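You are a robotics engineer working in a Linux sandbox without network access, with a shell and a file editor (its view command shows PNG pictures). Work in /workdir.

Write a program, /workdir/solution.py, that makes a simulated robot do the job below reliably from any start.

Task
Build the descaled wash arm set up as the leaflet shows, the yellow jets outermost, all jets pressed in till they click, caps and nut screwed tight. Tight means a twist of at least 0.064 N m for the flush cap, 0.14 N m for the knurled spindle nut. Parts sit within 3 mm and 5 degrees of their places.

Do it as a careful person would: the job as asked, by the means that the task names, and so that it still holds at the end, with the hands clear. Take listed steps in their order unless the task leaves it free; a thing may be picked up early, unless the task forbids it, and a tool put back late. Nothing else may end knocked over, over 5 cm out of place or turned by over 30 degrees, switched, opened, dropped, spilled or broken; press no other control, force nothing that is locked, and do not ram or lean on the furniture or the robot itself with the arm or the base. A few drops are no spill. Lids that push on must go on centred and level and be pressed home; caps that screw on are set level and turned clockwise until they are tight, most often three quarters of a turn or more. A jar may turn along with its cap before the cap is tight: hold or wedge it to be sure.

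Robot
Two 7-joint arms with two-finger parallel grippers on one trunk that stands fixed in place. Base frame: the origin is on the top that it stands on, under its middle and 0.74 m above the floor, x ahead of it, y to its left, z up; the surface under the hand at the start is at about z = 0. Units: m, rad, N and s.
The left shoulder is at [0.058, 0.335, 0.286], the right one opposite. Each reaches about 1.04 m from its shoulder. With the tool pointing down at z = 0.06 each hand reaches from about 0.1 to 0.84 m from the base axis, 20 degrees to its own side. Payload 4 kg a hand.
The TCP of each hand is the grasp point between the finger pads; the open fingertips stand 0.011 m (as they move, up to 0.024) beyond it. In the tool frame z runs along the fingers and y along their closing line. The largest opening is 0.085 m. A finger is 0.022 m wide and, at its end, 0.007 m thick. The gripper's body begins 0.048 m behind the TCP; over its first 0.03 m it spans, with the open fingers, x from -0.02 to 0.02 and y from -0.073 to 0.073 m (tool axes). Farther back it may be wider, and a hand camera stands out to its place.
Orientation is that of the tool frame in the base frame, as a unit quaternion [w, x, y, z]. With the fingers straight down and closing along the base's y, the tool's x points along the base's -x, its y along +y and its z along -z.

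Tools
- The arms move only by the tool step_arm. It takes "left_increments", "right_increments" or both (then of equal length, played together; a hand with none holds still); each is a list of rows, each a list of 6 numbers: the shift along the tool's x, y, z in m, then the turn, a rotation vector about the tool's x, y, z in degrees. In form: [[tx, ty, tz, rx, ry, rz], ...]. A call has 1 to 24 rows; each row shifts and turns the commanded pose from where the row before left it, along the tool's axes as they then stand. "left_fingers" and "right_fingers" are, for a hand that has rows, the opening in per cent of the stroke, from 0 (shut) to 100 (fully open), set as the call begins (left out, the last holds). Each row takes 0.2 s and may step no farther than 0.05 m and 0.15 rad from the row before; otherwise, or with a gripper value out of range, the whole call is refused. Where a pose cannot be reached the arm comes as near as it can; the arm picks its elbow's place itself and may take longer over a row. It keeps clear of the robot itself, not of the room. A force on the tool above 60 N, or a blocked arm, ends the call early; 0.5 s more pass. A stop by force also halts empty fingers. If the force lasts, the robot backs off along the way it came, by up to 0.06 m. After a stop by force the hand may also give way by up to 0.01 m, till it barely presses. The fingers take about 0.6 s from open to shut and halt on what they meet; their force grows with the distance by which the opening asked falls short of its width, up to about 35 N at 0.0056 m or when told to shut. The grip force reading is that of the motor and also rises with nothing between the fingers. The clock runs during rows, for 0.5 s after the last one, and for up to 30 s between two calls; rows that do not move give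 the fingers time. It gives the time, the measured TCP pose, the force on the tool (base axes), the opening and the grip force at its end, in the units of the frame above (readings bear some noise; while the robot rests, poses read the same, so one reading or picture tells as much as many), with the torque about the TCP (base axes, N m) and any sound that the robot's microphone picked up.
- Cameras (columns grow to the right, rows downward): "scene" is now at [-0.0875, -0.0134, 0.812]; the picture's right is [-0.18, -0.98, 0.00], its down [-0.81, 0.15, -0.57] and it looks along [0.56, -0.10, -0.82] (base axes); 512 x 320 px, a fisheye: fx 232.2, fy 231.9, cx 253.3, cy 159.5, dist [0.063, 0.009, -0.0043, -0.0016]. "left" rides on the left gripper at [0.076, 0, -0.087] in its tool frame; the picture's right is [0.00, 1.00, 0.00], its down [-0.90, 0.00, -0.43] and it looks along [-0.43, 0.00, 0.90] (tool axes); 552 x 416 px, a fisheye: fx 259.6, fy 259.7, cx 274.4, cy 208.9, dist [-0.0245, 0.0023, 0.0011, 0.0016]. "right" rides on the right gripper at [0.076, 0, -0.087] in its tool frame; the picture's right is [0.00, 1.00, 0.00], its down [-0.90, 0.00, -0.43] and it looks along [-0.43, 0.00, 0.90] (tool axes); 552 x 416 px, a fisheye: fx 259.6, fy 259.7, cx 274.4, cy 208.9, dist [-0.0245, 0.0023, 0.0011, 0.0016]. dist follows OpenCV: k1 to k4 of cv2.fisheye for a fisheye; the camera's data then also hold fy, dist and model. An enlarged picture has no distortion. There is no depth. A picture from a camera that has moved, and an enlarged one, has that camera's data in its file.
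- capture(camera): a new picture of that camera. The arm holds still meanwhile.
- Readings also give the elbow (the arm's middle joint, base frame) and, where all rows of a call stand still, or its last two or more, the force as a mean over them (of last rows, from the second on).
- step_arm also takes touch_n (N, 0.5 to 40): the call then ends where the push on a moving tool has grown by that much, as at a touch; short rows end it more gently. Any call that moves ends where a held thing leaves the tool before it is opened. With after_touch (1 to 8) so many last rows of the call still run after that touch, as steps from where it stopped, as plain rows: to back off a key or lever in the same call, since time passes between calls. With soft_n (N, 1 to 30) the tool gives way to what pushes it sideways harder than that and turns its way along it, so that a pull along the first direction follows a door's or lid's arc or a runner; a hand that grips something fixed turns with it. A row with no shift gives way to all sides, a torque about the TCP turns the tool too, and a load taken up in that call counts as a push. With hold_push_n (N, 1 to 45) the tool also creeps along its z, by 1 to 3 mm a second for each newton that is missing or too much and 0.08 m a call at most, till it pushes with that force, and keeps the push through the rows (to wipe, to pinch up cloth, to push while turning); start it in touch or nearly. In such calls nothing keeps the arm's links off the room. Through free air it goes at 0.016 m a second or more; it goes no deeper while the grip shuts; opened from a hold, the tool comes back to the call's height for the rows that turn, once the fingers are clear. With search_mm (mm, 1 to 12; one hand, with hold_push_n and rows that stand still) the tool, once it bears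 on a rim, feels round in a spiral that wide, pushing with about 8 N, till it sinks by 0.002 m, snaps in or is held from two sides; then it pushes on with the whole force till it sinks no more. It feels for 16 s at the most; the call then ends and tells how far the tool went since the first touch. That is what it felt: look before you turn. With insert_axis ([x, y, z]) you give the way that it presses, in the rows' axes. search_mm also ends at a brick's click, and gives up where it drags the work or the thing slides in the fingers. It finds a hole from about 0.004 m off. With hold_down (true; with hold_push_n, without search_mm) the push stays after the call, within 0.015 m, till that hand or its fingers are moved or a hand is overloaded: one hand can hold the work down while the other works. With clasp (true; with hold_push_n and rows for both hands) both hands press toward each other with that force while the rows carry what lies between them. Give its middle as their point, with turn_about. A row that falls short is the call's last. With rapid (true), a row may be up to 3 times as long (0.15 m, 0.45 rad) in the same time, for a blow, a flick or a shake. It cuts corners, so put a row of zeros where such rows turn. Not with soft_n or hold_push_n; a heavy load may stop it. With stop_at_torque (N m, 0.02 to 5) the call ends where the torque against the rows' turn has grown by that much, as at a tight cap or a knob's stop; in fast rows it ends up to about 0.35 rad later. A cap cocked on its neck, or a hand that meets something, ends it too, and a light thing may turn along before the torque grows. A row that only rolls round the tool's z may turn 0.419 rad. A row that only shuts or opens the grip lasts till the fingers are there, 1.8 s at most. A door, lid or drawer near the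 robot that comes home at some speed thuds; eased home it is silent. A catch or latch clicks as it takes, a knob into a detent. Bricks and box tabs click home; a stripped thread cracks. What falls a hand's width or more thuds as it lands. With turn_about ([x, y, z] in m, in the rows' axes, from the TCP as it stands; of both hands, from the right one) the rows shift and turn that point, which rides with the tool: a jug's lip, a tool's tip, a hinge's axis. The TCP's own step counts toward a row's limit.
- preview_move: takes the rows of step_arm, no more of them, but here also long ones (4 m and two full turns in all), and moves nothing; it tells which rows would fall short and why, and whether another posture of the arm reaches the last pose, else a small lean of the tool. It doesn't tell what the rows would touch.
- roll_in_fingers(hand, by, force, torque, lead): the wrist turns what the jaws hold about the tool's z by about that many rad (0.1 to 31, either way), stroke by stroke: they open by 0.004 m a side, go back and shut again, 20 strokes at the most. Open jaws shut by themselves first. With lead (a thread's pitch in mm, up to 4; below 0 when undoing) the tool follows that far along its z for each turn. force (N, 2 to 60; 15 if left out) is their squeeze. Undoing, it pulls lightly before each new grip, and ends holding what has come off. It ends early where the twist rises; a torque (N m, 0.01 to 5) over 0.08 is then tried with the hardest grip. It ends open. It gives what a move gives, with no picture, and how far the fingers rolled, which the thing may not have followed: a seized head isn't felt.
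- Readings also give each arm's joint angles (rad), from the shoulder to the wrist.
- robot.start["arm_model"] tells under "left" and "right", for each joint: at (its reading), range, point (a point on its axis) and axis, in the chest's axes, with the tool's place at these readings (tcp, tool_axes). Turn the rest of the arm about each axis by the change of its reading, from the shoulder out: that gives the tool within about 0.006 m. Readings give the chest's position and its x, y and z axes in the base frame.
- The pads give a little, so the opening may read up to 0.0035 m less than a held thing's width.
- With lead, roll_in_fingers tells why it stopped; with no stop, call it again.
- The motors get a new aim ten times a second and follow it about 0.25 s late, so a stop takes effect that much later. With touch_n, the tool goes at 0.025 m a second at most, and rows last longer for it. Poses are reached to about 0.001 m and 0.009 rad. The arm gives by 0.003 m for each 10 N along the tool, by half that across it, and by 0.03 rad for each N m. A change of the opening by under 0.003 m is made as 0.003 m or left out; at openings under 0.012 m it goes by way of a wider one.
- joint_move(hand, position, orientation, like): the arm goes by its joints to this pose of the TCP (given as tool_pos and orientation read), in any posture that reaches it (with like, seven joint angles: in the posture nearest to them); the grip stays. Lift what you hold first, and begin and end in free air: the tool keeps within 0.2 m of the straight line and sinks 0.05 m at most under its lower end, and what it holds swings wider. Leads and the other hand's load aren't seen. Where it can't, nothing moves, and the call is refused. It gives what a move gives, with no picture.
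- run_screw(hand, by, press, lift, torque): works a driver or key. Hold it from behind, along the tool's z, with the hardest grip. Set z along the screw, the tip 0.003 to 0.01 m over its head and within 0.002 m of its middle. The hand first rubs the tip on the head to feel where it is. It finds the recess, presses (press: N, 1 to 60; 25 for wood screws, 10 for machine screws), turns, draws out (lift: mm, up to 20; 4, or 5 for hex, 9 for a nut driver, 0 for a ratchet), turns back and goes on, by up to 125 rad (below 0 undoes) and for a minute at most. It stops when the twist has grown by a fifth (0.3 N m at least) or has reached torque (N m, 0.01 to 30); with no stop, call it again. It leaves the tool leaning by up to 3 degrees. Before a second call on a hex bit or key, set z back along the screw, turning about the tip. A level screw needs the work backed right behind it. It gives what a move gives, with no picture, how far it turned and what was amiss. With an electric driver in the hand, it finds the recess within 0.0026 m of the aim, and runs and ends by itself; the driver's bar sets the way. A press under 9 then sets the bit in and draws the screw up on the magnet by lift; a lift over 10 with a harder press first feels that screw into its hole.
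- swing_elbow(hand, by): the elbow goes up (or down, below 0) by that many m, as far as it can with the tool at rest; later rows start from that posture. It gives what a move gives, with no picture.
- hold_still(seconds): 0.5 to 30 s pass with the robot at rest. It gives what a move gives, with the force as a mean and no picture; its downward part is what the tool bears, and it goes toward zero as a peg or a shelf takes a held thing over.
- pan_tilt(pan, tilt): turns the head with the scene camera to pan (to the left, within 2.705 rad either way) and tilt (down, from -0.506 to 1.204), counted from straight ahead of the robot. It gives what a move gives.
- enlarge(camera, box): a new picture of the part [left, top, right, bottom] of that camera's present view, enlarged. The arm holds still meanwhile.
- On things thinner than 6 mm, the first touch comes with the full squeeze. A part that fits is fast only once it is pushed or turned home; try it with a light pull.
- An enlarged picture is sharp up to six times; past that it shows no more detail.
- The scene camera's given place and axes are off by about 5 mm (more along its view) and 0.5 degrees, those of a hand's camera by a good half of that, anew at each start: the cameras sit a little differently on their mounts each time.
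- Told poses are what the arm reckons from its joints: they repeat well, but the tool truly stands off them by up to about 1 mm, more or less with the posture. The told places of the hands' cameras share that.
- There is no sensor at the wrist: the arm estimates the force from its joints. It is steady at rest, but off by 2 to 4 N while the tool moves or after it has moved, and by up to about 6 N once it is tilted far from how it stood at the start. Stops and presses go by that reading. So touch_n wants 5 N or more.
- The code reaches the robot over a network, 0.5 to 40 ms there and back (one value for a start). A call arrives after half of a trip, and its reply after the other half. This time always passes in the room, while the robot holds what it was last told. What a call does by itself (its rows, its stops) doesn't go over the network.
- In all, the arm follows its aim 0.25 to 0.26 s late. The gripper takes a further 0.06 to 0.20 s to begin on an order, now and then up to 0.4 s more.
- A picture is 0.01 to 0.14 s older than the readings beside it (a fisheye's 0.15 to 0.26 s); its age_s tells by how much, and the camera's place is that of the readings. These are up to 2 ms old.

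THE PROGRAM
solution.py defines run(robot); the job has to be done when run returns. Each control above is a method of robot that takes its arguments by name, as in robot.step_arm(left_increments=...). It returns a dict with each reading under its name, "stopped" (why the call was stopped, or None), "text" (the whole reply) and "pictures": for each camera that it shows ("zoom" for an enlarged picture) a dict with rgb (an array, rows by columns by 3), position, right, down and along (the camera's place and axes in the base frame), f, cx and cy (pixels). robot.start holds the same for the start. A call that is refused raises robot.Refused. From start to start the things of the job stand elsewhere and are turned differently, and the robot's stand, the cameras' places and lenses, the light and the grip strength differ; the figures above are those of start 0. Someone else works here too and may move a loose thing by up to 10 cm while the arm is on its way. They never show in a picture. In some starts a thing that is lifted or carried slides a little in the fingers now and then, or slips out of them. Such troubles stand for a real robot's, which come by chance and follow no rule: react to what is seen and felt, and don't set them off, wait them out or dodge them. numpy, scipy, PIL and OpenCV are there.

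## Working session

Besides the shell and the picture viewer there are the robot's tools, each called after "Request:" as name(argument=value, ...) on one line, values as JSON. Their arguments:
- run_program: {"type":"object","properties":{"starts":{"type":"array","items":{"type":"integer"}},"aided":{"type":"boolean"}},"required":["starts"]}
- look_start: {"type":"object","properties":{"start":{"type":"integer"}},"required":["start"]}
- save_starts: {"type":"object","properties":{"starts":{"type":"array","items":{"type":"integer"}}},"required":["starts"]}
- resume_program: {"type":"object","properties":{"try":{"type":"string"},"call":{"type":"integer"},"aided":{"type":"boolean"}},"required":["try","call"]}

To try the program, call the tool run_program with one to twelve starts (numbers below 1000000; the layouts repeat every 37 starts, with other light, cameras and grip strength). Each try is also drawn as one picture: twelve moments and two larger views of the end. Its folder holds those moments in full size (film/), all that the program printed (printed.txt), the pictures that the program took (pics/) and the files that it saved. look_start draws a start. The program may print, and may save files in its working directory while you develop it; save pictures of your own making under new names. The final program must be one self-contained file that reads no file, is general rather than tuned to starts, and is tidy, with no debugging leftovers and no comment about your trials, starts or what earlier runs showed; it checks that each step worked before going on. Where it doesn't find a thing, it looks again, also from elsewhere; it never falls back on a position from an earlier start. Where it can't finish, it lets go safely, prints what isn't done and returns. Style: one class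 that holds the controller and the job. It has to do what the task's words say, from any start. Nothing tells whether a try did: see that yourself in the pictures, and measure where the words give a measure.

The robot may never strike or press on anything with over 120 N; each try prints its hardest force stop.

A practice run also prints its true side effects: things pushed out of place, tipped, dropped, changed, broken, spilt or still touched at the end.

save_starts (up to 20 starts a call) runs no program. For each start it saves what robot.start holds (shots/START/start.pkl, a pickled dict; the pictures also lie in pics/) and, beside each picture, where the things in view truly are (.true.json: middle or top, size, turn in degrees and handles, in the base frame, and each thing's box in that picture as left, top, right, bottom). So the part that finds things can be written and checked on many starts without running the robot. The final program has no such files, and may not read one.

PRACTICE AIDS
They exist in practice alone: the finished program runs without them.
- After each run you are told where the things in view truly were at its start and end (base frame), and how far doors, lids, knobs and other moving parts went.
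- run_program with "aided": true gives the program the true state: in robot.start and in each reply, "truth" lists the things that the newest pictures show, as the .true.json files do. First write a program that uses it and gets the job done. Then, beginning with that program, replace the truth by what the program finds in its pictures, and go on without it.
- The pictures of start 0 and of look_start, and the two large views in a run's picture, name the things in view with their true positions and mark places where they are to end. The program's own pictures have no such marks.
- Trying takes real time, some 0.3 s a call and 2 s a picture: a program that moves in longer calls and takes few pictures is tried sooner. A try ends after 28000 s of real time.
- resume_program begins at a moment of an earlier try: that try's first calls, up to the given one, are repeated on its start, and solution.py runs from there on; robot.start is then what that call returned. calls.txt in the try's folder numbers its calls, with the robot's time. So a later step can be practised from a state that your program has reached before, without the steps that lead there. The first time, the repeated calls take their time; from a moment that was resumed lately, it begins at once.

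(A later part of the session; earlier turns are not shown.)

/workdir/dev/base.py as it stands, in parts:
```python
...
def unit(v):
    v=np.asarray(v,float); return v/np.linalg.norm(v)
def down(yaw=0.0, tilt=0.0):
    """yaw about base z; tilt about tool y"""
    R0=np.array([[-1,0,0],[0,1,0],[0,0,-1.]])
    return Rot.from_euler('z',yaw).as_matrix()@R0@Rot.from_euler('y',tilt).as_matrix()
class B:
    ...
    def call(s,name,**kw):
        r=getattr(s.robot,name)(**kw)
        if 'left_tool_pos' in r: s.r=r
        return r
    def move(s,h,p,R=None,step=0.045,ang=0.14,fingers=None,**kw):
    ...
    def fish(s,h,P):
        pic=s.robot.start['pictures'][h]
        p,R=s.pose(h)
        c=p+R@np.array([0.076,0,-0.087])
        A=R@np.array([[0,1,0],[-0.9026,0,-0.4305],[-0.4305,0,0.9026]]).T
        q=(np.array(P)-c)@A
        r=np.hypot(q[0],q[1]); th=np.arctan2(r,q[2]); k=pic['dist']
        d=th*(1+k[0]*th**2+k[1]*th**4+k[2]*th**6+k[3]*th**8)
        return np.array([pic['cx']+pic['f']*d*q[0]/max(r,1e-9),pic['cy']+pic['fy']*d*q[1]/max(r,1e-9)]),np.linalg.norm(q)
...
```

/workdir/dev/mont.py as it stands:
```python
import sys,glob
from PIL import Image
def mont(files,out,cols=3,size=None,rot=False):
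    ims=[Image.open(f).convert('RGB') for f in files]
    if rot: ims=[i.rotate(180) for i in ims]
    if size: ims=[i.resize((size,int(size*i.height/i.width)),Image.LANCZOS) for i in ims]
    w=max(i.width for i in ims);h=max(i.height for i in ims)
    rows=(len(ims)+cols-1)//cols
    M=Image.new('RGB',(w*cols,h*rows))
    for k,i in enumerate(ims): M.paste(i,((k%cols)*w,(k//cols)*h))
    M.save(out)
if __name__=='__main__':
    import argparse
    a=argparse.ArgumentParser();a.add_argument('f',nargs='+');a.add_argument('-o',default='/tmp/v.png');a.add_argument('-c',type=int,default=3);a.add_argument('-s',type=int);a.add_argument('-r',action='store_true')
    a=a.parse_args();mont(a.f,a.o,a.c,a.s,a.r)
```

View /tmp/v1.png

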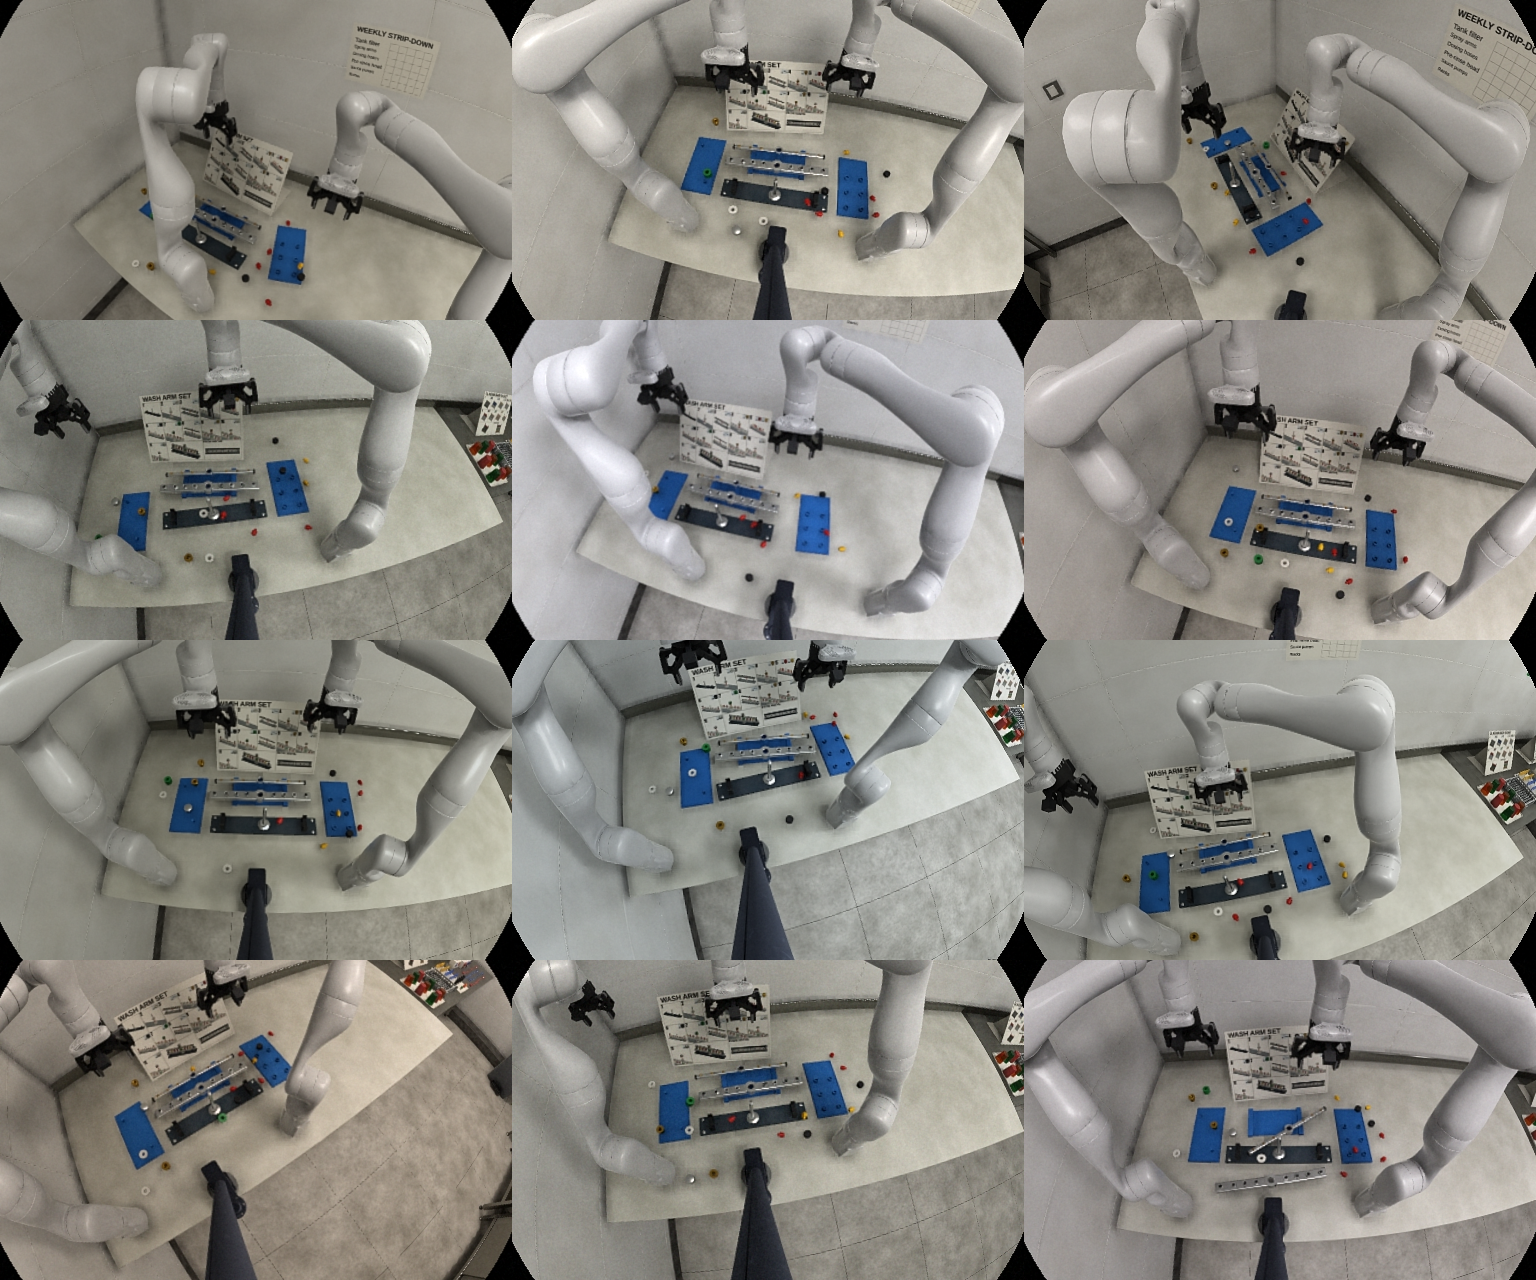

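```bash
cd /workdir; cat > dev/kin0.py <<'EOF'
class Kin:
    def __init__(s,m,chest):
        s.at=np.array(m['at']); s.rng=np.array(m['range']); s.pt=np.array(m['point'])+chest; s.ax=np.array([unit(a) for a in m['axis']])
        s.tcp=np.array(m['tcp'])+chest; s.R=Rot.from_matrix(np.array(m['tool_axes']).T).as_matrix()
    def fk(s,q):
        R=np.eye(3);t=np.zeros(3);P=[];A=[]
        for i in range(7):
            P.append(R@s.pt[i]+t);A.append(R@s.ax[i])
            Ri=Rot.from_rotvec(s.ax[i]*(q[i]-s.at[i])).as_matrix()
            t=t+R@(s.pt[i]-Ri@s.pt[i]);R=R@Ri
        return R@s.tcp+t,R@s.R,np.array(P),np.array(A)
    def swivel(s,q):
        p,R,P,A=s.fk(q); d=unit(P[5]-P[1]); up=unit(np.array([0,0,1.])-d*d[2]); e=P[3]-P[1]
        return math.atan2(e@np.cross(up,d),e@up)
    def ik(s,p,R,psi,q):
        q=np.array(q,float)
        for it in range(200):
            p0,R0,P,A=s.fk(q)
            J=np.vstack([np.cross(A,p0-P).T,A.T,[(s.swivel(q+1e-4*np.eye(7)[i])-s.swivel(q))/1e-4 for i in range(7)]])
            e=np.r_[p-p0,Rot.from_matrix(R@R0.T).as_rotvec(),psi-s.swivel(q)]
            if np.abs(e).max()<1e-4: break
            d=J.T@np.linalg.solve(J@J.T+1e-4*np.eye(7),e)
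            q=q+d*min(1,0.2/np.abs(d).max())
        return q,np.abs(e).max()
EOF
cat > dev/e1.py <<'EOF'
def run(robot):
    np.set_printoptions(precision=3,suppress=True,linewidth=200)
    b=B(robot); h='right'
    K=Kin(robot.start['arm_model'][h],np.array(robot.start['chest position']))
    def rep(t):
        q=np.array(b.r[h+'_joint angles']); p,R,P,A=K.fk(q)
        print(t,'clk',b.r['clock'],'p',b.r[h+'_tool_pos'],'fkerr',(p-b.r[h+'_tool_pos'])*1000,'q',q,'psi %.2f'%K.swivel(q),'F',b.r[h+'_ft_force'])
    def jm(p,R,psi):
        q,e=K.ik(np.array(p),R,psi,b.r[h+'_joint angles'])
        x=Rot.from_matrix(R).as_quat()
        print('want',p,q,e)
        try:
            r=b.call('joint_move',hand=h,position=list(p),orientation=[float(v) for v in (x[3],x[0],x[1],x[2])],like=[float(v) for v in q])
        except robot.Refused as ex: print('REFUSED',ex); return
        rep('jm'); return r
    rep('start')
    for psi in (0,0.6,-0.6):
        r=jm([0.4,-0.2,0.2],down(-1.0),psi)
        if psi==0: print(r['text'])
        b.call('hold_still',seconds=0.5); rep('hold')
        b.call('step_arm',right_increments=[[0,0,0,0,0,0]]*10); rep('zero')
        b.move(h,[0.4,-0.2,0.1],step=0.02); rep('down')
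        b.move(h,[0.4,-0.2,0.2],step=0.02); rep('up')
        b.move(h,[0.4,-0.2,0.1],step=0.005); rep('down slow')
        b.move(h,[0.4,-0.2,0.2],step=0.005); rep('up slow')
    jm([0.4,-0.2,0.2],down(-4.0),0)
    jm([0.4,-0.2,0.2],down(-2.5),0)
    jm([0.3,0.0,0.25],down(-2.5,0.7),0)
    b.move(h,[0.3,0,0.17],step=0.02); rep('down')
    b.move(h,[0.3,0,0.25],step=0.02); rep('up')
    jm([0.3,0.0,0.25],down(-2.5,-0.7),0)
    b.move(h,[0.3,0,0.17],step=0.02); rep('down')
    b.move(h,[0.3,0,0.25],step=0.02); rep('up')
    jm([0.3,-0.3,0.25],down(-1,0),0)
    jm([0.301,-0.3,0.25],down(-1,0),0)
    jm([0.31,-0.3,0.25],down(-1,0),0)
    jm([0.31,-0.3,0.10],down(-1,0),0)
    jm([0.31,-0.3,0.06],down(-1,0),0)
    jm([0.31,-0.3,0.16],down(-1,0),0)
EOF
cat dev/base.py dev/kin0.py dev/e1.py > solution.py
```

```text
(no output)
```

Request:
run_program(starts=[0])

```text
start 0: the program ran to its end; ended at 111 s after 35 calls; force stops 0; side effects: none; picture: runs/009_start0/film.png
truly, at the start (base frame, m): wide wash arm middle [0.373, -0.03, 0.029], turned -93.0 degrees; thin rinse arm middle [0.443, -0.034, 0.026], turned -93.0 degrees; thrust washer middle [0.531, 0.34, 0.004], turned -180.0 degrees; thrust washer middle [0.171, 0.4, 0.004], turned 118.0 degrees; hub bush middle [0.406, 0.424, 0.014], turned 34.0 degrees; hub bush middle [0.238, 0.294, 0.022], turned 85.0 degrees; hub spacer middle [0.567, 0.177, 0.012], turned 72.0 degrees; drive jet middle [0.163, -0.09, 0.01], turned -24.0 degrees; wash jet middle [0.259, -0.137, 0.02], turned 116.0 degrees; wash jet middle [0.453, -0.434, 0.01], turned 115.0 degrees; wash jet middle [0.254, -0.205, 0.02], turned -86.0 degrees; wash jet middle [0.251, -0.057, 0.02], turned 156.0 degrees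; drive jet middle [0.39, -0.314, 0.018], turned -131.0 degrees; flush cap middle [0.403, -0.429, 0.009], turned 18.0 degrees; flush cap middle [0.315, -0.443, 0.009], turned 100.0 degrees; knurled spindle nut middle [0.1, 0.07, 0.011], turned 51.0 degrees
truly, at the end (base frame, m): wide wash arm middle [0.373, -0.03, 0.029], turned -93.0 degrees; thin rinse arm middle [0.443, -0.034, 0.026], turned -93.0 degrees; thrust washer middle [0.531, 0.34, 0.004], turned -180.0 degrees; thrust washer middle [0.171, 0.4, 0.004], turned 118.0 degrees; hub bush middle [0.406, 0.424, 0.014], turned 34.0 degrees; hub bush middle [0.238, 0.294, 0.022], turned 85.0 degrees; hub spacer middle [0.567, 0.177, 0.012], turned 72.0 degrees; drive jet middle [0.163, -0.09, 0.01], turned -24.0 degrees; wash jet middle [0.259, -0.137, 0.02], turned 116.0 degrees; wash jet middle [0.453, -0.434, 0.01], turned 115.0 degrees; wash jet middle [0.254, -0.205, 0.02], turned -86.0 degrees; wash jet middle [0.251, -0.057, 0.02], turned 156.0 degrees; drive jet middle [0.39, -0.314, 0.018], turned -131.0 degrees; flush cap middle [0.403, -0.429, 0.009], turned 18.0 degrees; flush cap middle [0.315, -0.443, 0.009], turned 100.0 degrees; knurled spindle nut middle [0.1, 0.07, 0.011], turned 51.0 degrees
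si -0.02 F [0.7, 0.1, 0.5]
want [0.3, 0.0, 0.25] [ 1.201  0.002 -0.001  2.342  1.119  0.39  -1.535] 9.937480278039214e-05
jm clk 81.1 p [0.3005, 0.0001, 0.2502] fkerr [ 0.249 -0.236 -0.035] q [ 1.044  0.009 -0.162  2.334  1.117  0.401 -1.534] psi -0.00 F [1.7, -0.9, 0.1]
down clk 82.6 p [0.2989, 0.0003, 0.1699] fkerr [ 0.291 -0.463 -0.334] q [ 0.979  0.257 -0.276  2.484  1.998  0.482 -2.491] psi -0.09 F [-0.1, -1.6, 2.3]
up clk 84.3 p [0.3008, 0.0003, 0.2498] fkerr [-0.106  0.486  0.823] q [ 0.967  0.01  -0.237  2.335  1.133  0.394 -1.55 ] psi -0.00 F [-2.5, -1.1, -0.7]
want [0.3, 0.0, 0.25] [ 0.852  0.797  0.023  1.074 -0.149  1.958 -0.195] 1.2557444657748752e-06
REFUSED it found no way there; nothing moved
down clk 85.9 p [0.3002, -0.0001, 0.1702] fkerr [ 0.016 -0.335  0.233] q [ 0.888  0.265 -0.38   2.48   1.972  0.508 -2.459] psi -0.12 F [-1.6, -2.9, 0.6]
up clk 87.5 p [0.2999, -0.0001, 0.2505] fkerr [-0.13   0.282 -0.202] q [ 0.859  0.012 -0.347  2.334  1.134  0.396 -1.552] psi -0.00 F [-1.5, -0.6, 0.3]
want [0.3, -0.3, 0.25] [-2.677  0.083 -2.739  2.131  0.037  1.088  2.062] 2.9347687351966023e-06
jm clk 98.5 p [0.3001, -0.2998, 0.2498] fkerr [-0.023 -0.153  0.1  ] q [-2.426  0.087 -2.519  2.126  0.063  1.086  2.014] psi -0.03 F [-0.4, -0.4, 0.4]
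want [0.301, -0.3, 0.25] [-2.666  0.081 -2.727  2.128  0.037  1.087  2.062] 9.48574047976436e-07
jm clk 99.3 p [0.3011, -0.3, 0.2498] fkerr [0.392 0.162 0.026] q [-2.426  0.084 -2.517  2.124  0.061  1.084  2.018] psi -0.03 F [-1.3, 0.5, 0.2]
want [0.31, -0.3, 0.25] [-2.518  0.057 -2.578  2.105  0.034  1.085  2.065] 2.1252736387034066e-05
jm clk 100.4 p [0.3107, -0.3, 0.2498] fkerr [0.109 0.237 0.317] q [-2.424  0.058 -2.498  2.103  0.045  1.082  2.042] psi -0.01 F [-1.4, -1.4, 1.9]
want [0.31, -0.3, 0.1] [ 0.14   0.27   0.031  2.413 -0.019  0.46   2.048] 6.556155001192837e-05
jm clk 107.3 p [0.31, -0.3005, 0.0995] fkerr [-0.16   0.049 -0.111] q [ 0.106  0.274 -0.009  2.41   0.007  0.461  2.019] psi -0.01 F [-0.6, 1.1, 2.3]
want [0.31, -0.3, 0.06] [ 0.14   0.407  0.033  2.461 -0.048  0.275  2.078] 3.038363902270899e-07
jm clk 108.5 p [0.3099, -0.3, 0.0601] fkerr [0.237 0.182 0.061] q [ 0.108  0.408 -0.01   2.457  0.017  0.279  2.005] psi -0.02 F [-1.6, -0.6, 3.7]
want [0.31, -0.3, 0.16] [ 0.139  0.101  0.027  2.313 -0.004  0.727  2.032] 2.869222416437072e-06
jm clk 110.6 p [0.3102, -0.2999, 0.1599] fkerr [ 0.009 -0.385  0.188] q [ 0.077  0.105 -0.04   2.309  0.007  0.73   2.018] psi -0.01 F [0.0, -1.6, -0.9]
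```

```bash
cd /workdir; d=$(ls -d runs/*|tail -1); head -60 $d/printed.txt | cut -c1-220
```

```text
start clk 0.0 p [0.3377, -0.1654, 0.432] fkerr [ 0.112 -0.357  0.294] q [ 0.34   0.03  -0.197  1.429  0.005  1.682  2.608] psi -0.01 F [0.0, 0.0, 0.0]
want [0.4, -0.2, 0.2] [ 0.379  0.26   0.022  1.932 -0.007  0.95   1.787] 2.379519434952912e-07
jm clk 3.1 p [0.3999, -0.2003, 0.2003] fkerr [-0.563 -0.611 -0.914] q [ 0.347  0.264 -0.014  1.929  0.002  0.955  1.777] psi -0.01 F [0.0, 0.8, 2.3]
clock: 3.1
left_tool_pos: [0.4229, 0.1812, 0.3792]
left_orientation: [0.001, 0.0, 1.0, -0.001]
left_ft_force: [0.0, 0.0, 0.0]
left_moment: [-0.01, -0.01, 0.01]
left_finger_gap: 0.0851
left_gripper_force: 0.0
left_joint angles: [-0.401, 0.374, -1.168, 1.395, 0.342, 1.59, 2.41]
left_elbow: [0.1929, 0.3959, 0.6799]
right_tool_pos: [0.3999, -0.2003, 0.2003]
right_orientation: [-0.002, 0.479, 0.878, -0.001]
right_ft_force: [0.0, 0.8, 2.3]
right_moment: [-0.08, 0.01, 0.13]
right_finger_gap: 0.0851
right_gripper_force: 0.1
right_joint angles: [0.347, 0.264, -0.014, 1.929, 0.002, 0.955, 1.777]
right_elbow: [0.1642, -0.2981, 0.6919]
chest position: [0.0, -0.0001, 0.2858]
chest axes: [[1.0, 0.0, 0.0], [0.0, 1.0, 0.0], [0.0, 0.0, 1.0]]
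head pan, tilt: [-0.183, 0.967]
hold clk 4.1 p [0.3999, -0.2002, 0.2003] fkerr [-0.02   0.021 -0.181] q [ 0.347  0.262 -0.016  1.929  0.003  0.953  1.778] psi -0.01 F [0.0, 0.8, 2.2]
zero clk 6.6 p [0.3999, -0.2002, 0.2003] fkerr [-0.02   0.021 -0.181] q [ 0.347  0.262 -0.016  1.929  0.003  0.953  1.778] psi -0.01 F [0.0, 0.8, 2.2]
down clk 8.3 p [0.4002, -0.2001, 0.0991] fkerr [ 0.142 -0.117  0.369] q [ 0.34   0.45  -0.026  2.072  0.017  0.623  1.763] psi -0.02 F [0.2, -1.5, 1.6]
up clk 10.1 p [0.3985, -0.2001, 0.2005] fkerr [0.439 0.464 0.294] q [ 0.321  0.26  -0.051  1.93   0.014  0.953  1.765] psi -0.02 F [0.2, 1.7, -1.5]
down slow clk 14.8 p [0.4009, -0.1987, 0.0998] fkerr [-0.425 -0.212 -0.046] q [ 0.351  0.45  -0.016  2.07   0.01   0.625  1.768] psi -0.02 F [0.5, -0.7, 0.5]
up slow clk 19.5 p [0.3994, -0.2, 0.2008] fkerr [-0.368  0.156  0.158] q [ 0.332  0.26  -0.037  1.929  0.01   0.955  1.77 ] psi -0.02 F [1.3, 0.8, -1.0]
want [0.4, -0.2, 0.2] [ 1.293  0.509  1.331  1.96  -0.554  1.117  2.411] 3.126480679349619e-07
jm clk 23.4 p [0.3995, -0.2, 0.1996] fkerr [ 0.276 -0.816  0.273] q [ 1.251  0.457  1.236  1.958 -0.49   1.08   2.334] psi 0.52 F [-0.2, -0.6, 1.6]
hold clk 24.4 p [0.3996, -0.2, 0.1998] fkerr [-0.135 -0.203 -0.165] q [ 1.251  0.457  1.234  1.958 -0.49   1.08   2.334] psi 0.52 F [-0.6, -0.8, 1.4]
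zero clk 26.9 p [0.3996, -0.2001, 0.1997] fkerr [-0.135 -0.103 -0.065] q [ 1.251  0.457  1.234  1.958 -0.49   1.08   2.334] psi 0.52 F [-0.3, -0.7, 1.6]
down clk 28.5 p [0.4005, -0.1999, 0.1004] fkerr [-0.202 -0.219 -0.115] q [ 1.075  0.628  1.028  2.096 -0.737  0.841  2.538] psi 0.56 F [0.5, -0.8, 1.2]
up clk 30.0 p [0.3994, -0.2006, 0.2002] fkerr [-0.44 -0.25 -0.26] q [ 1.255  0.454  1.239  1.962 -0.49   1.077  2.337] psi 0.52 F [0.3, -1.3, -0.8]
down slow clk 34.7 p [0.3997, -0.2002, 0.0992] fkerr [ 0.429 -0.077  0.324] q [ 1.068  0.621  1.014  2.101 -0.733  0.827  2.536] psi 0.55 F [-1.2, -1.4, 3.1]
up slow clk 39.4 p [0.3993, -0.2005, 0.2005] fkerr [-0.034  0.198  0.03 ] q [ 1.255  0.452  1.236  1.96  -0.487  1.077  2.334] psi 0.51 F [-0.6, 0.7, -1.2]
want [0.4, -0.2, 0.2] [-0.474  0.547 -1.214  1.905  0.577  1.102  1.17 ] 3.399643567270072e-06
jm clk 46.4 p [0.4003, -0.2001, 0.1999] fkerr [-0.055 -0.092  0.118] q [-0.473  0.55  -1.215  1.902  0.579  1.107  1.171] psi -0.60 F [-0.9, 0.9, -2.2]
hold clk 47.4 p [0.4002, -0.2, 0.1999] fkerr [-0.016 -0.181 -0.177] q [-0.471  0.55  -1.213  1.902  0.579  1.107  1.171] psi -0.60 F [-0.7, 0.6, -2.1]
zero clk 49.9 p [0.4002, -0.2, 0.1999] fkerr [-0.016 -0.181 -0.177] q [-0.471  0.55  -1.213  1.902  0.579  1.107  1.171] psi -0.60 F [-0.8, 0.7, -2.2]
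down clk 51.4 p [0.3995, -0.1991, 0.0997] fkerr [ 0.433 -0.186  0.252] q [-0.309  0.689 -0.995  2.047  0.789  0.853  0.991] psi -0.60 F [-0.2, 0.7, 1.9]
up clk 53.1 p [0.3995, -0.201, 0.2003] fkerr [-0.122 -0.111  0.16 ] q [-0.476  0.539 -1.211  1.909  0.574  1.098  1.176] psi -0.59 F [-0.6, 0.0, -0.5]
down slow clk 57.8 p [0.3993, -0.2011, 0.0991] fkerr [-0.579  0.367  0.019] q [-0.312  0.684 -0.99   2.056  0.789  0.841  0.995] psi -0.60 F [0.6, -0.8, 2.5]
up slow clk 62.5 p [0.4003, -0.2009, 0.2003] fkerr [-0.739 -0.308 -0.343] q [-0.473  0.541 -1.206  1.906  0.571  1.1    1.18 ] psi -0.59 F [-1.7, 1.0, -0.3]
want [0.4, -0.2, 0.2] [ 0.379  0.26   0.022  1.932 -0.007  0.95  -1.213] 4.8690595396689845e-06
jm clk 70.1 p [0.4002, -0.1996, 0.2006] fkerr [ 0.032 -1.076 -0.478] q [ 0.347  0.262 -0.017  1.929  0.007  0.953 -1.227] psi -0.01 F [-1.1, -1.1, -0.1]
want [0.4, -0.2, 0.2] [ 0.379  0.26   0.022  1.932 -0.007  0.95   0.287] 2.8406783733114782e-05
jm clk 75.1 p [0.3998, -0.1999, 0.1999] fkerr [-0.451  0.385 -0.234] q [ 0.337  0.26  -0.035  1.934  0.014  0.946  0.265] psi -0.02 F [0.7, 0.1, 0.5]
want [0.3, 0.0, 0.25] [ 1.201  0.002 -0.001  2.342  1.119  0.39  -1.535] 9.937480278039214e-05
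jm clk 81.1 p [0.3005, 0.0001, 0.2502] fkerr [ 0.249 -0.236 -0.035] q [ 1.044  0.009 -0.162  2.334  1.117  0.401 -1.534] psi -0.00 F [1.7, -0.9, 0.1]
down clk 82.6 p [0.2989, 0.0003, 0.1699] fkerr [ 0.291 -0.463 -0.334] q [ 0.979  0.257 -0.276  2.484  1.998  0.482 -2.491] psi -0.09 F [-0.1, -1.6, 2.3]
up clk 84.3 p [0.3008, 0.0003, 0.2498] fkerr [-0.106  0.486  0.823] q [ 0.967  0.01  -0.237  2.335  1.133  0.394 -1.55 ] psi -0.00 F [-2.5, -1.1, -0.7]
want [0.3, 0.0, 0.25] [ 0.852  0.797  0.023  1.074 -0.149  1.958 -0.195] 1.2557444657748752e-06
REFUSED it found no way there; nothing moved
down clk 85.9 p [0.3002, -0.0001, 0.1702] fkerr [ 0.016 -0.335  0.233] q [ 0.888  0.265 -0.38   2.48   1.972  0.508 -2.459] psi -0.12 F [-1.6, -2.9, 0.6]
up clk 87.5 p [0.2999, -0.0001, 0.2505] fkerr [-0.13   0.282 -0.202] q [ 0.859  0.012 -0.347  2.334  1.134  0.396 -1.552] psi -0.00 F [-1.5, -0.6, 0.3]
want [0.3, -0.3, 0.25] [-2.677  0.083 -2.739  2.131  0.037  1.088  2.062] 2.9347687351966023e-06
jm clk 98.5 p [0.3001, -0.2998, 0.2498] fkerr [-0.023 -0.153  0.1  ] q [-2.426  0.087 -2.519  2.126  0.063  1.086  2.014] psi -0.03 F [-0.4, -0.4, 0.4]
want [0.301, -0.3, 0.25] [-2.666  0.081 -2.727  2.128  0.037  1.087  2.062] 9.48574047976436e-07
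```

```bash
cd /workdir; cat > dev/ortho.py <<'EOF'
import numpy as np,cv2,pickle
def proj(pic,P):
    A=np.array([pic['right'],pic['down'],pic['along']]); q=(P-np.array(pic['position']))@A.T
    if 'dist' in pic:
        r=np.hypot(q[...,0],q[...,1])+1e-9; th=np.arctan2(r,q[...,2]); k=pic['dist']
        d=th*(1+k[0]*th**2+k[1]*th**4+k[2]*th**6+k[3]*th**8)
        return np.stack([pic['cx']+pic['f']*d*q[...,0]/r,pic['cy']+pic['fy']*d*q[...,1]/r],-1)
    return np.stack([pic['cx']+pic['f']*q[...,0]/q[...,2],pic['cy']+pic['f']*q[...,1]/q[...,2]],-1)
def ortho(pic,x0,x1,y0,y1,res,z=0):
    X,Y=np.meshgrid(np.arange(x1,x0,-res),np.arange(y1,y0,-res),indexing='ij')
    uv=proj(pic,np.stack([X,Y,0*X+z],-1)).astype(np.float32)
    return cv2.remap(pic['rgb'],uv[...,0],uv[...,1],cv2.INTER_CUBIC)
EOF
python3 - <<'EOF'
import sys; sys.path.insert(0,'/workdir/dev')
from ortho import *
from mont import mont
from PIL import Image
fs=[]
for s in [0,1,4,5,7,10,12,13,14,16,19,21]:
    st=pickle.load(open(f'/workdir/shots/{s}/start.pkl','rb'))
    im=ortho(st['pictures']['scene'],-0.3,1.1,-0.7,1.2,0.0035)
    for y in np.arange(-0.6,1.2,0.2): cv2.line(im,(int((1.2-y)/0.0035),0),(int((1.2-y)/0.0035),8 if abs(y)>0.01 else 25),(255,255,0),1)
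    for x in np.arange(-0.2,1.1,0.2): cv2.line(im,(0,int((1.1-x)/0.0035)),(8 if abs(x)>0.01 else 25,int((1.1-x)/0.0035)),(255,255,0),1)
    cv2.putText(im,str(s),(20,30),0,0.8,(255,0,0),2)
    Image.fromarray(im).save(f'/tmp/o{s}.png'); fs.append(f'/tmp/o{s}.png')
mont(fs,'/tmp/v1.png',3)
EOF
```

```text
(no output)
```

View /tmp/v1.png

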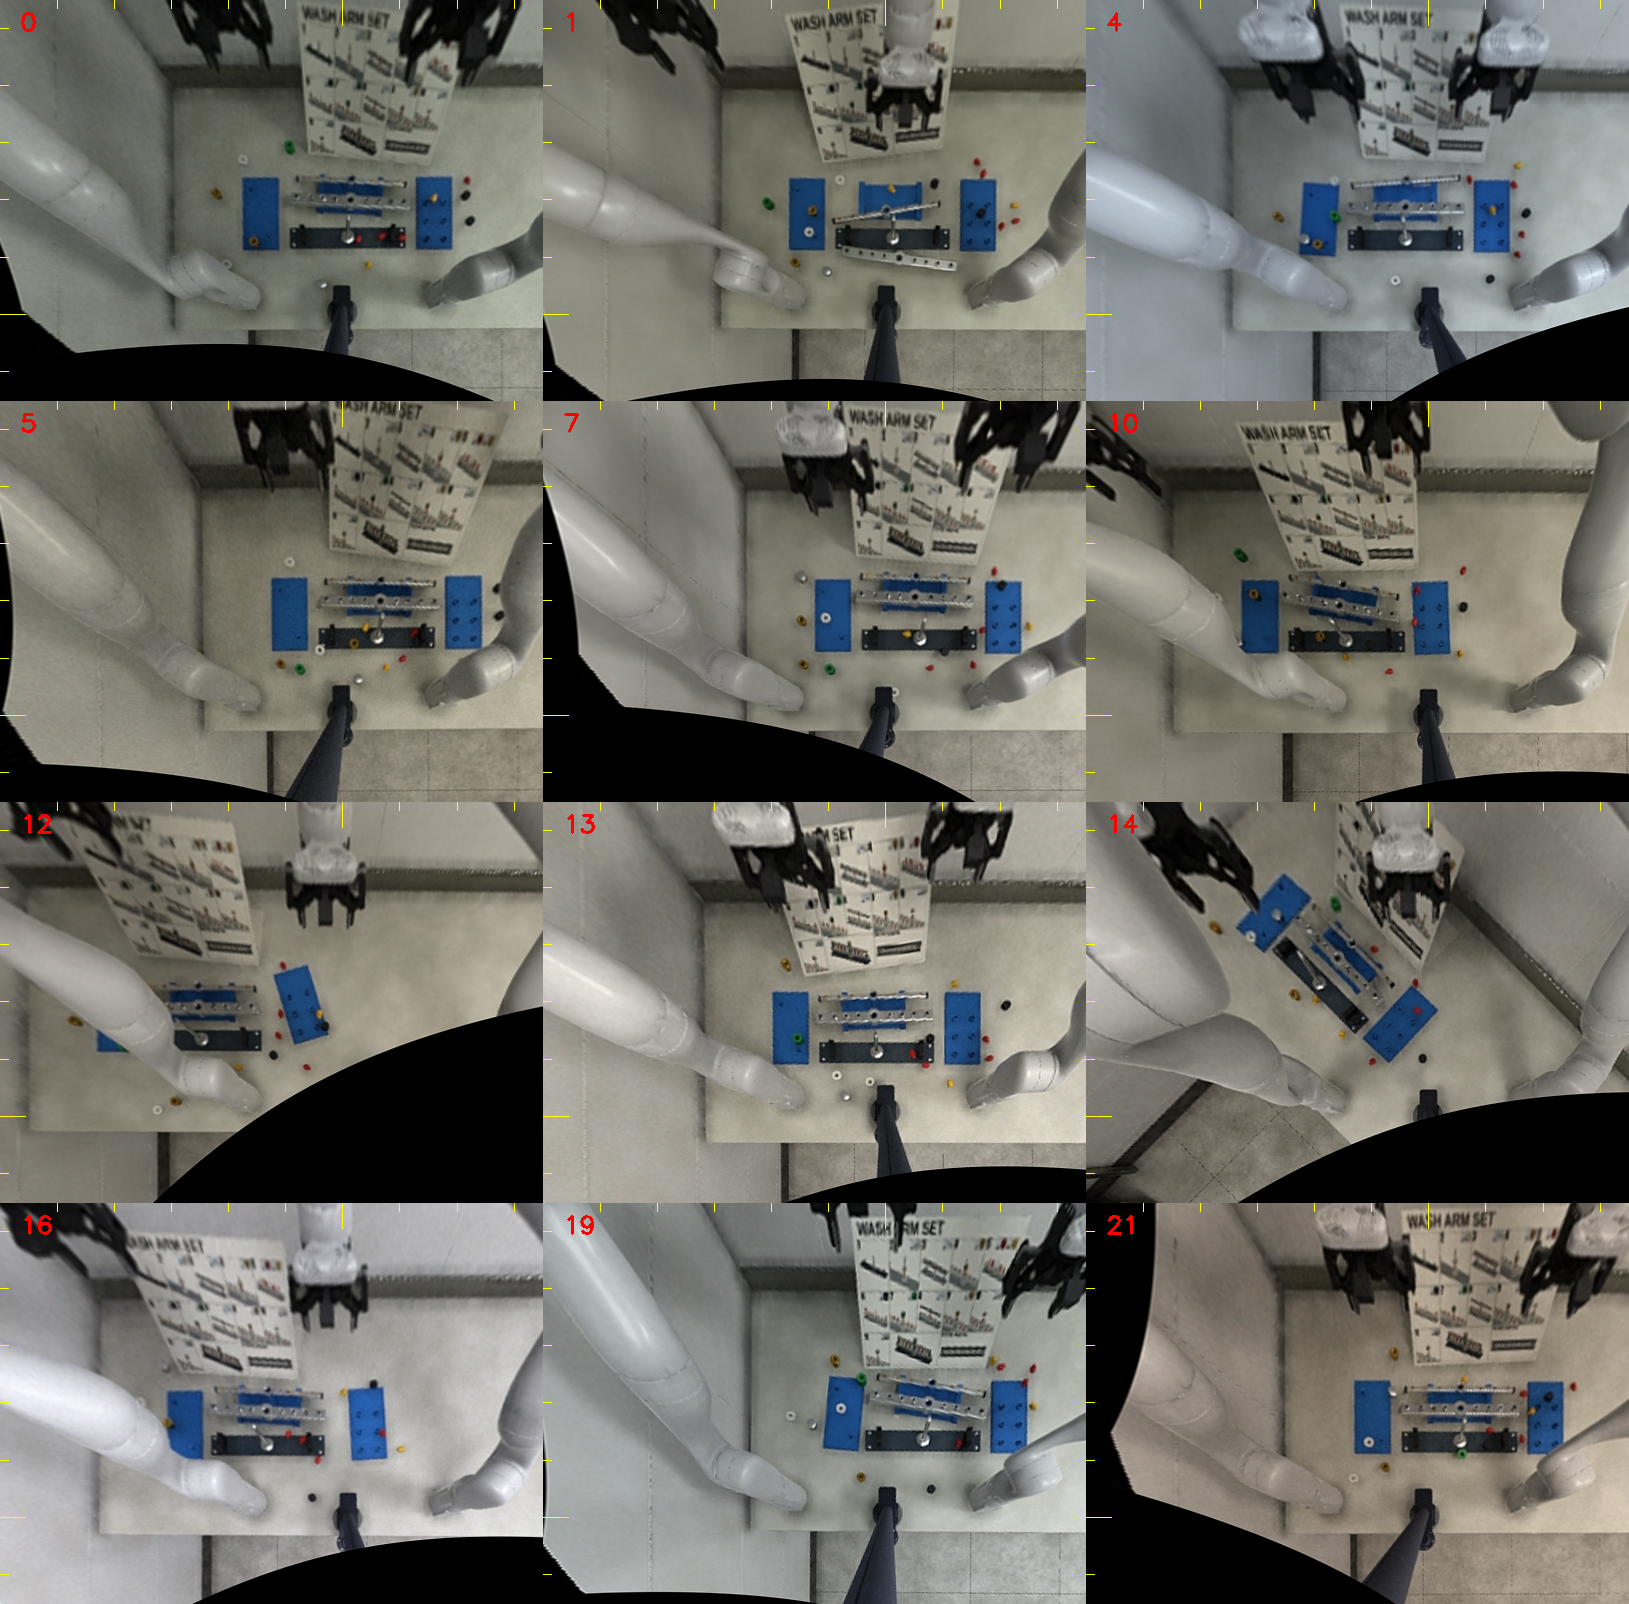

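```bash
cd /workdir; cat > dev/meas.py <<'EOF'
import numpy as np,cv2,pickle,glob
from scipy.spatial.transform import Rotation as Rot
from scipy.optimize import least_squares
from scipy.ndimage import map_coordinates
np.set_printoptions(precision=2,suppress=True,linewidth=200)
def load(p):
    z=pickle.load(open(p,'rb')); z['A']=np.array([z['right'],z['down'],z['along']]); u,_,v=np.linalg.svd(z['A']); z['A']=u@v
    z['c']=np.array(z['position'])*1000
    z['L']=cv2.GaussianBlur(np.log(z['rgb'].astype(np.float32)+12),(0,0),0.9)
    return z
def cam(z,m):
    return z['c']+z['A'].T@m[:3], Rot.from_rotvec(m[3:]*1e-3).as_matrix().T@z['A']
def proj(z,P,m=np.zeros(6)):
    c,A=cam(z,m); q=(P-c)@A.T
    return np.stack([z['cx']+z['f']*q[...,0]/q[...,2],z['cy']+z['f']*q[...,1]/q[...,2]],-1)
def ortho(z,x0,x1,y0,y1,res,h,m=np.zeros(6),grid=10):
    X,Y=np.meshgrid(np.arange(x1,x0,-res),np.arange(y1,y0,-res),indexing='ij')
    uv=proj(z,np.stack([X,Y,0*X+h],-1),m).astype(np.float32)
    im=cv2.remap(z['rgb'],uv[...,0],uv[...,1],cv2.INTER_CUBIC)
    for y in np.arange(np.ceil(y0/grid)*grid,y1,grid):
        u=int((y1-y)/res); cv2.line(im,(u,0),(u,8),(255,255,0),1)
        if round(y/grid)%2==0: cv2.putText(im,'%d'%y,(u-10,20),0,0.35,(255,255,0),1)
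    for x in np.arange(np.ceil(x0/grid)*grid,x1,grid):
        v=int((x1-x)/res); cv2.line(im,(0,v),(8,v),(255,255,0),1); cv2.putText(im,'%d'%x,(10,v+4),0,0.35,(255,255,0),1)
    return im
def save(im,f='/tmp/v.png'): cv2.imwrite(f,im[...,::-1])
EOF
python3 - <<'EOF'
import sys; sys.path.insert(0,'/workdir/dev')
from meas import *
Z=[load(p) for p in sorted(glob.glob('/workdir/runs/007_start0/z*_all.pkl'))]
for z in Z: print(z['c'],z['along'],z['f'])
a=ortho(Z[1],200,330,-250,210,0.28,10)
b=ortho(Z[1],330,490,-250,210,0.28,40)
save(np.vstack([b,a]))
EOF
```

```text
[166.4 -20.3 344.7] [ 0.43 -0.   -0.9 ] 353.0
[293.5 -19.9 358.9] [ 0.01 -0.   -1.  ] 295.4
[ 129.  -177.5  277.2] [ 0.5   0.59 -0.64] 308.5
[118.2 -20.2 323. ] [ 0.58 -0.   -0.81] 364.7
[215.2  63.2 344.6] [ 0.21 -0.37 -0.9 ] 295.7
[261.6 206.1 258.6] [ 0.   -0.82 -0.57] 199.6
[283.9  19.6 357. ] [-0.13 -0.23 -0.96] 197.5
[357.7 -19.8 344.6] [-0.43  0.   -0.9 ] 251.6
[229.9 -19.7 358.9] [-0.01 -0.01 -1.  ] 284.4
[356.  142.6 293.7] [-0.36 -0.62 -0.7 ] 193.6
```

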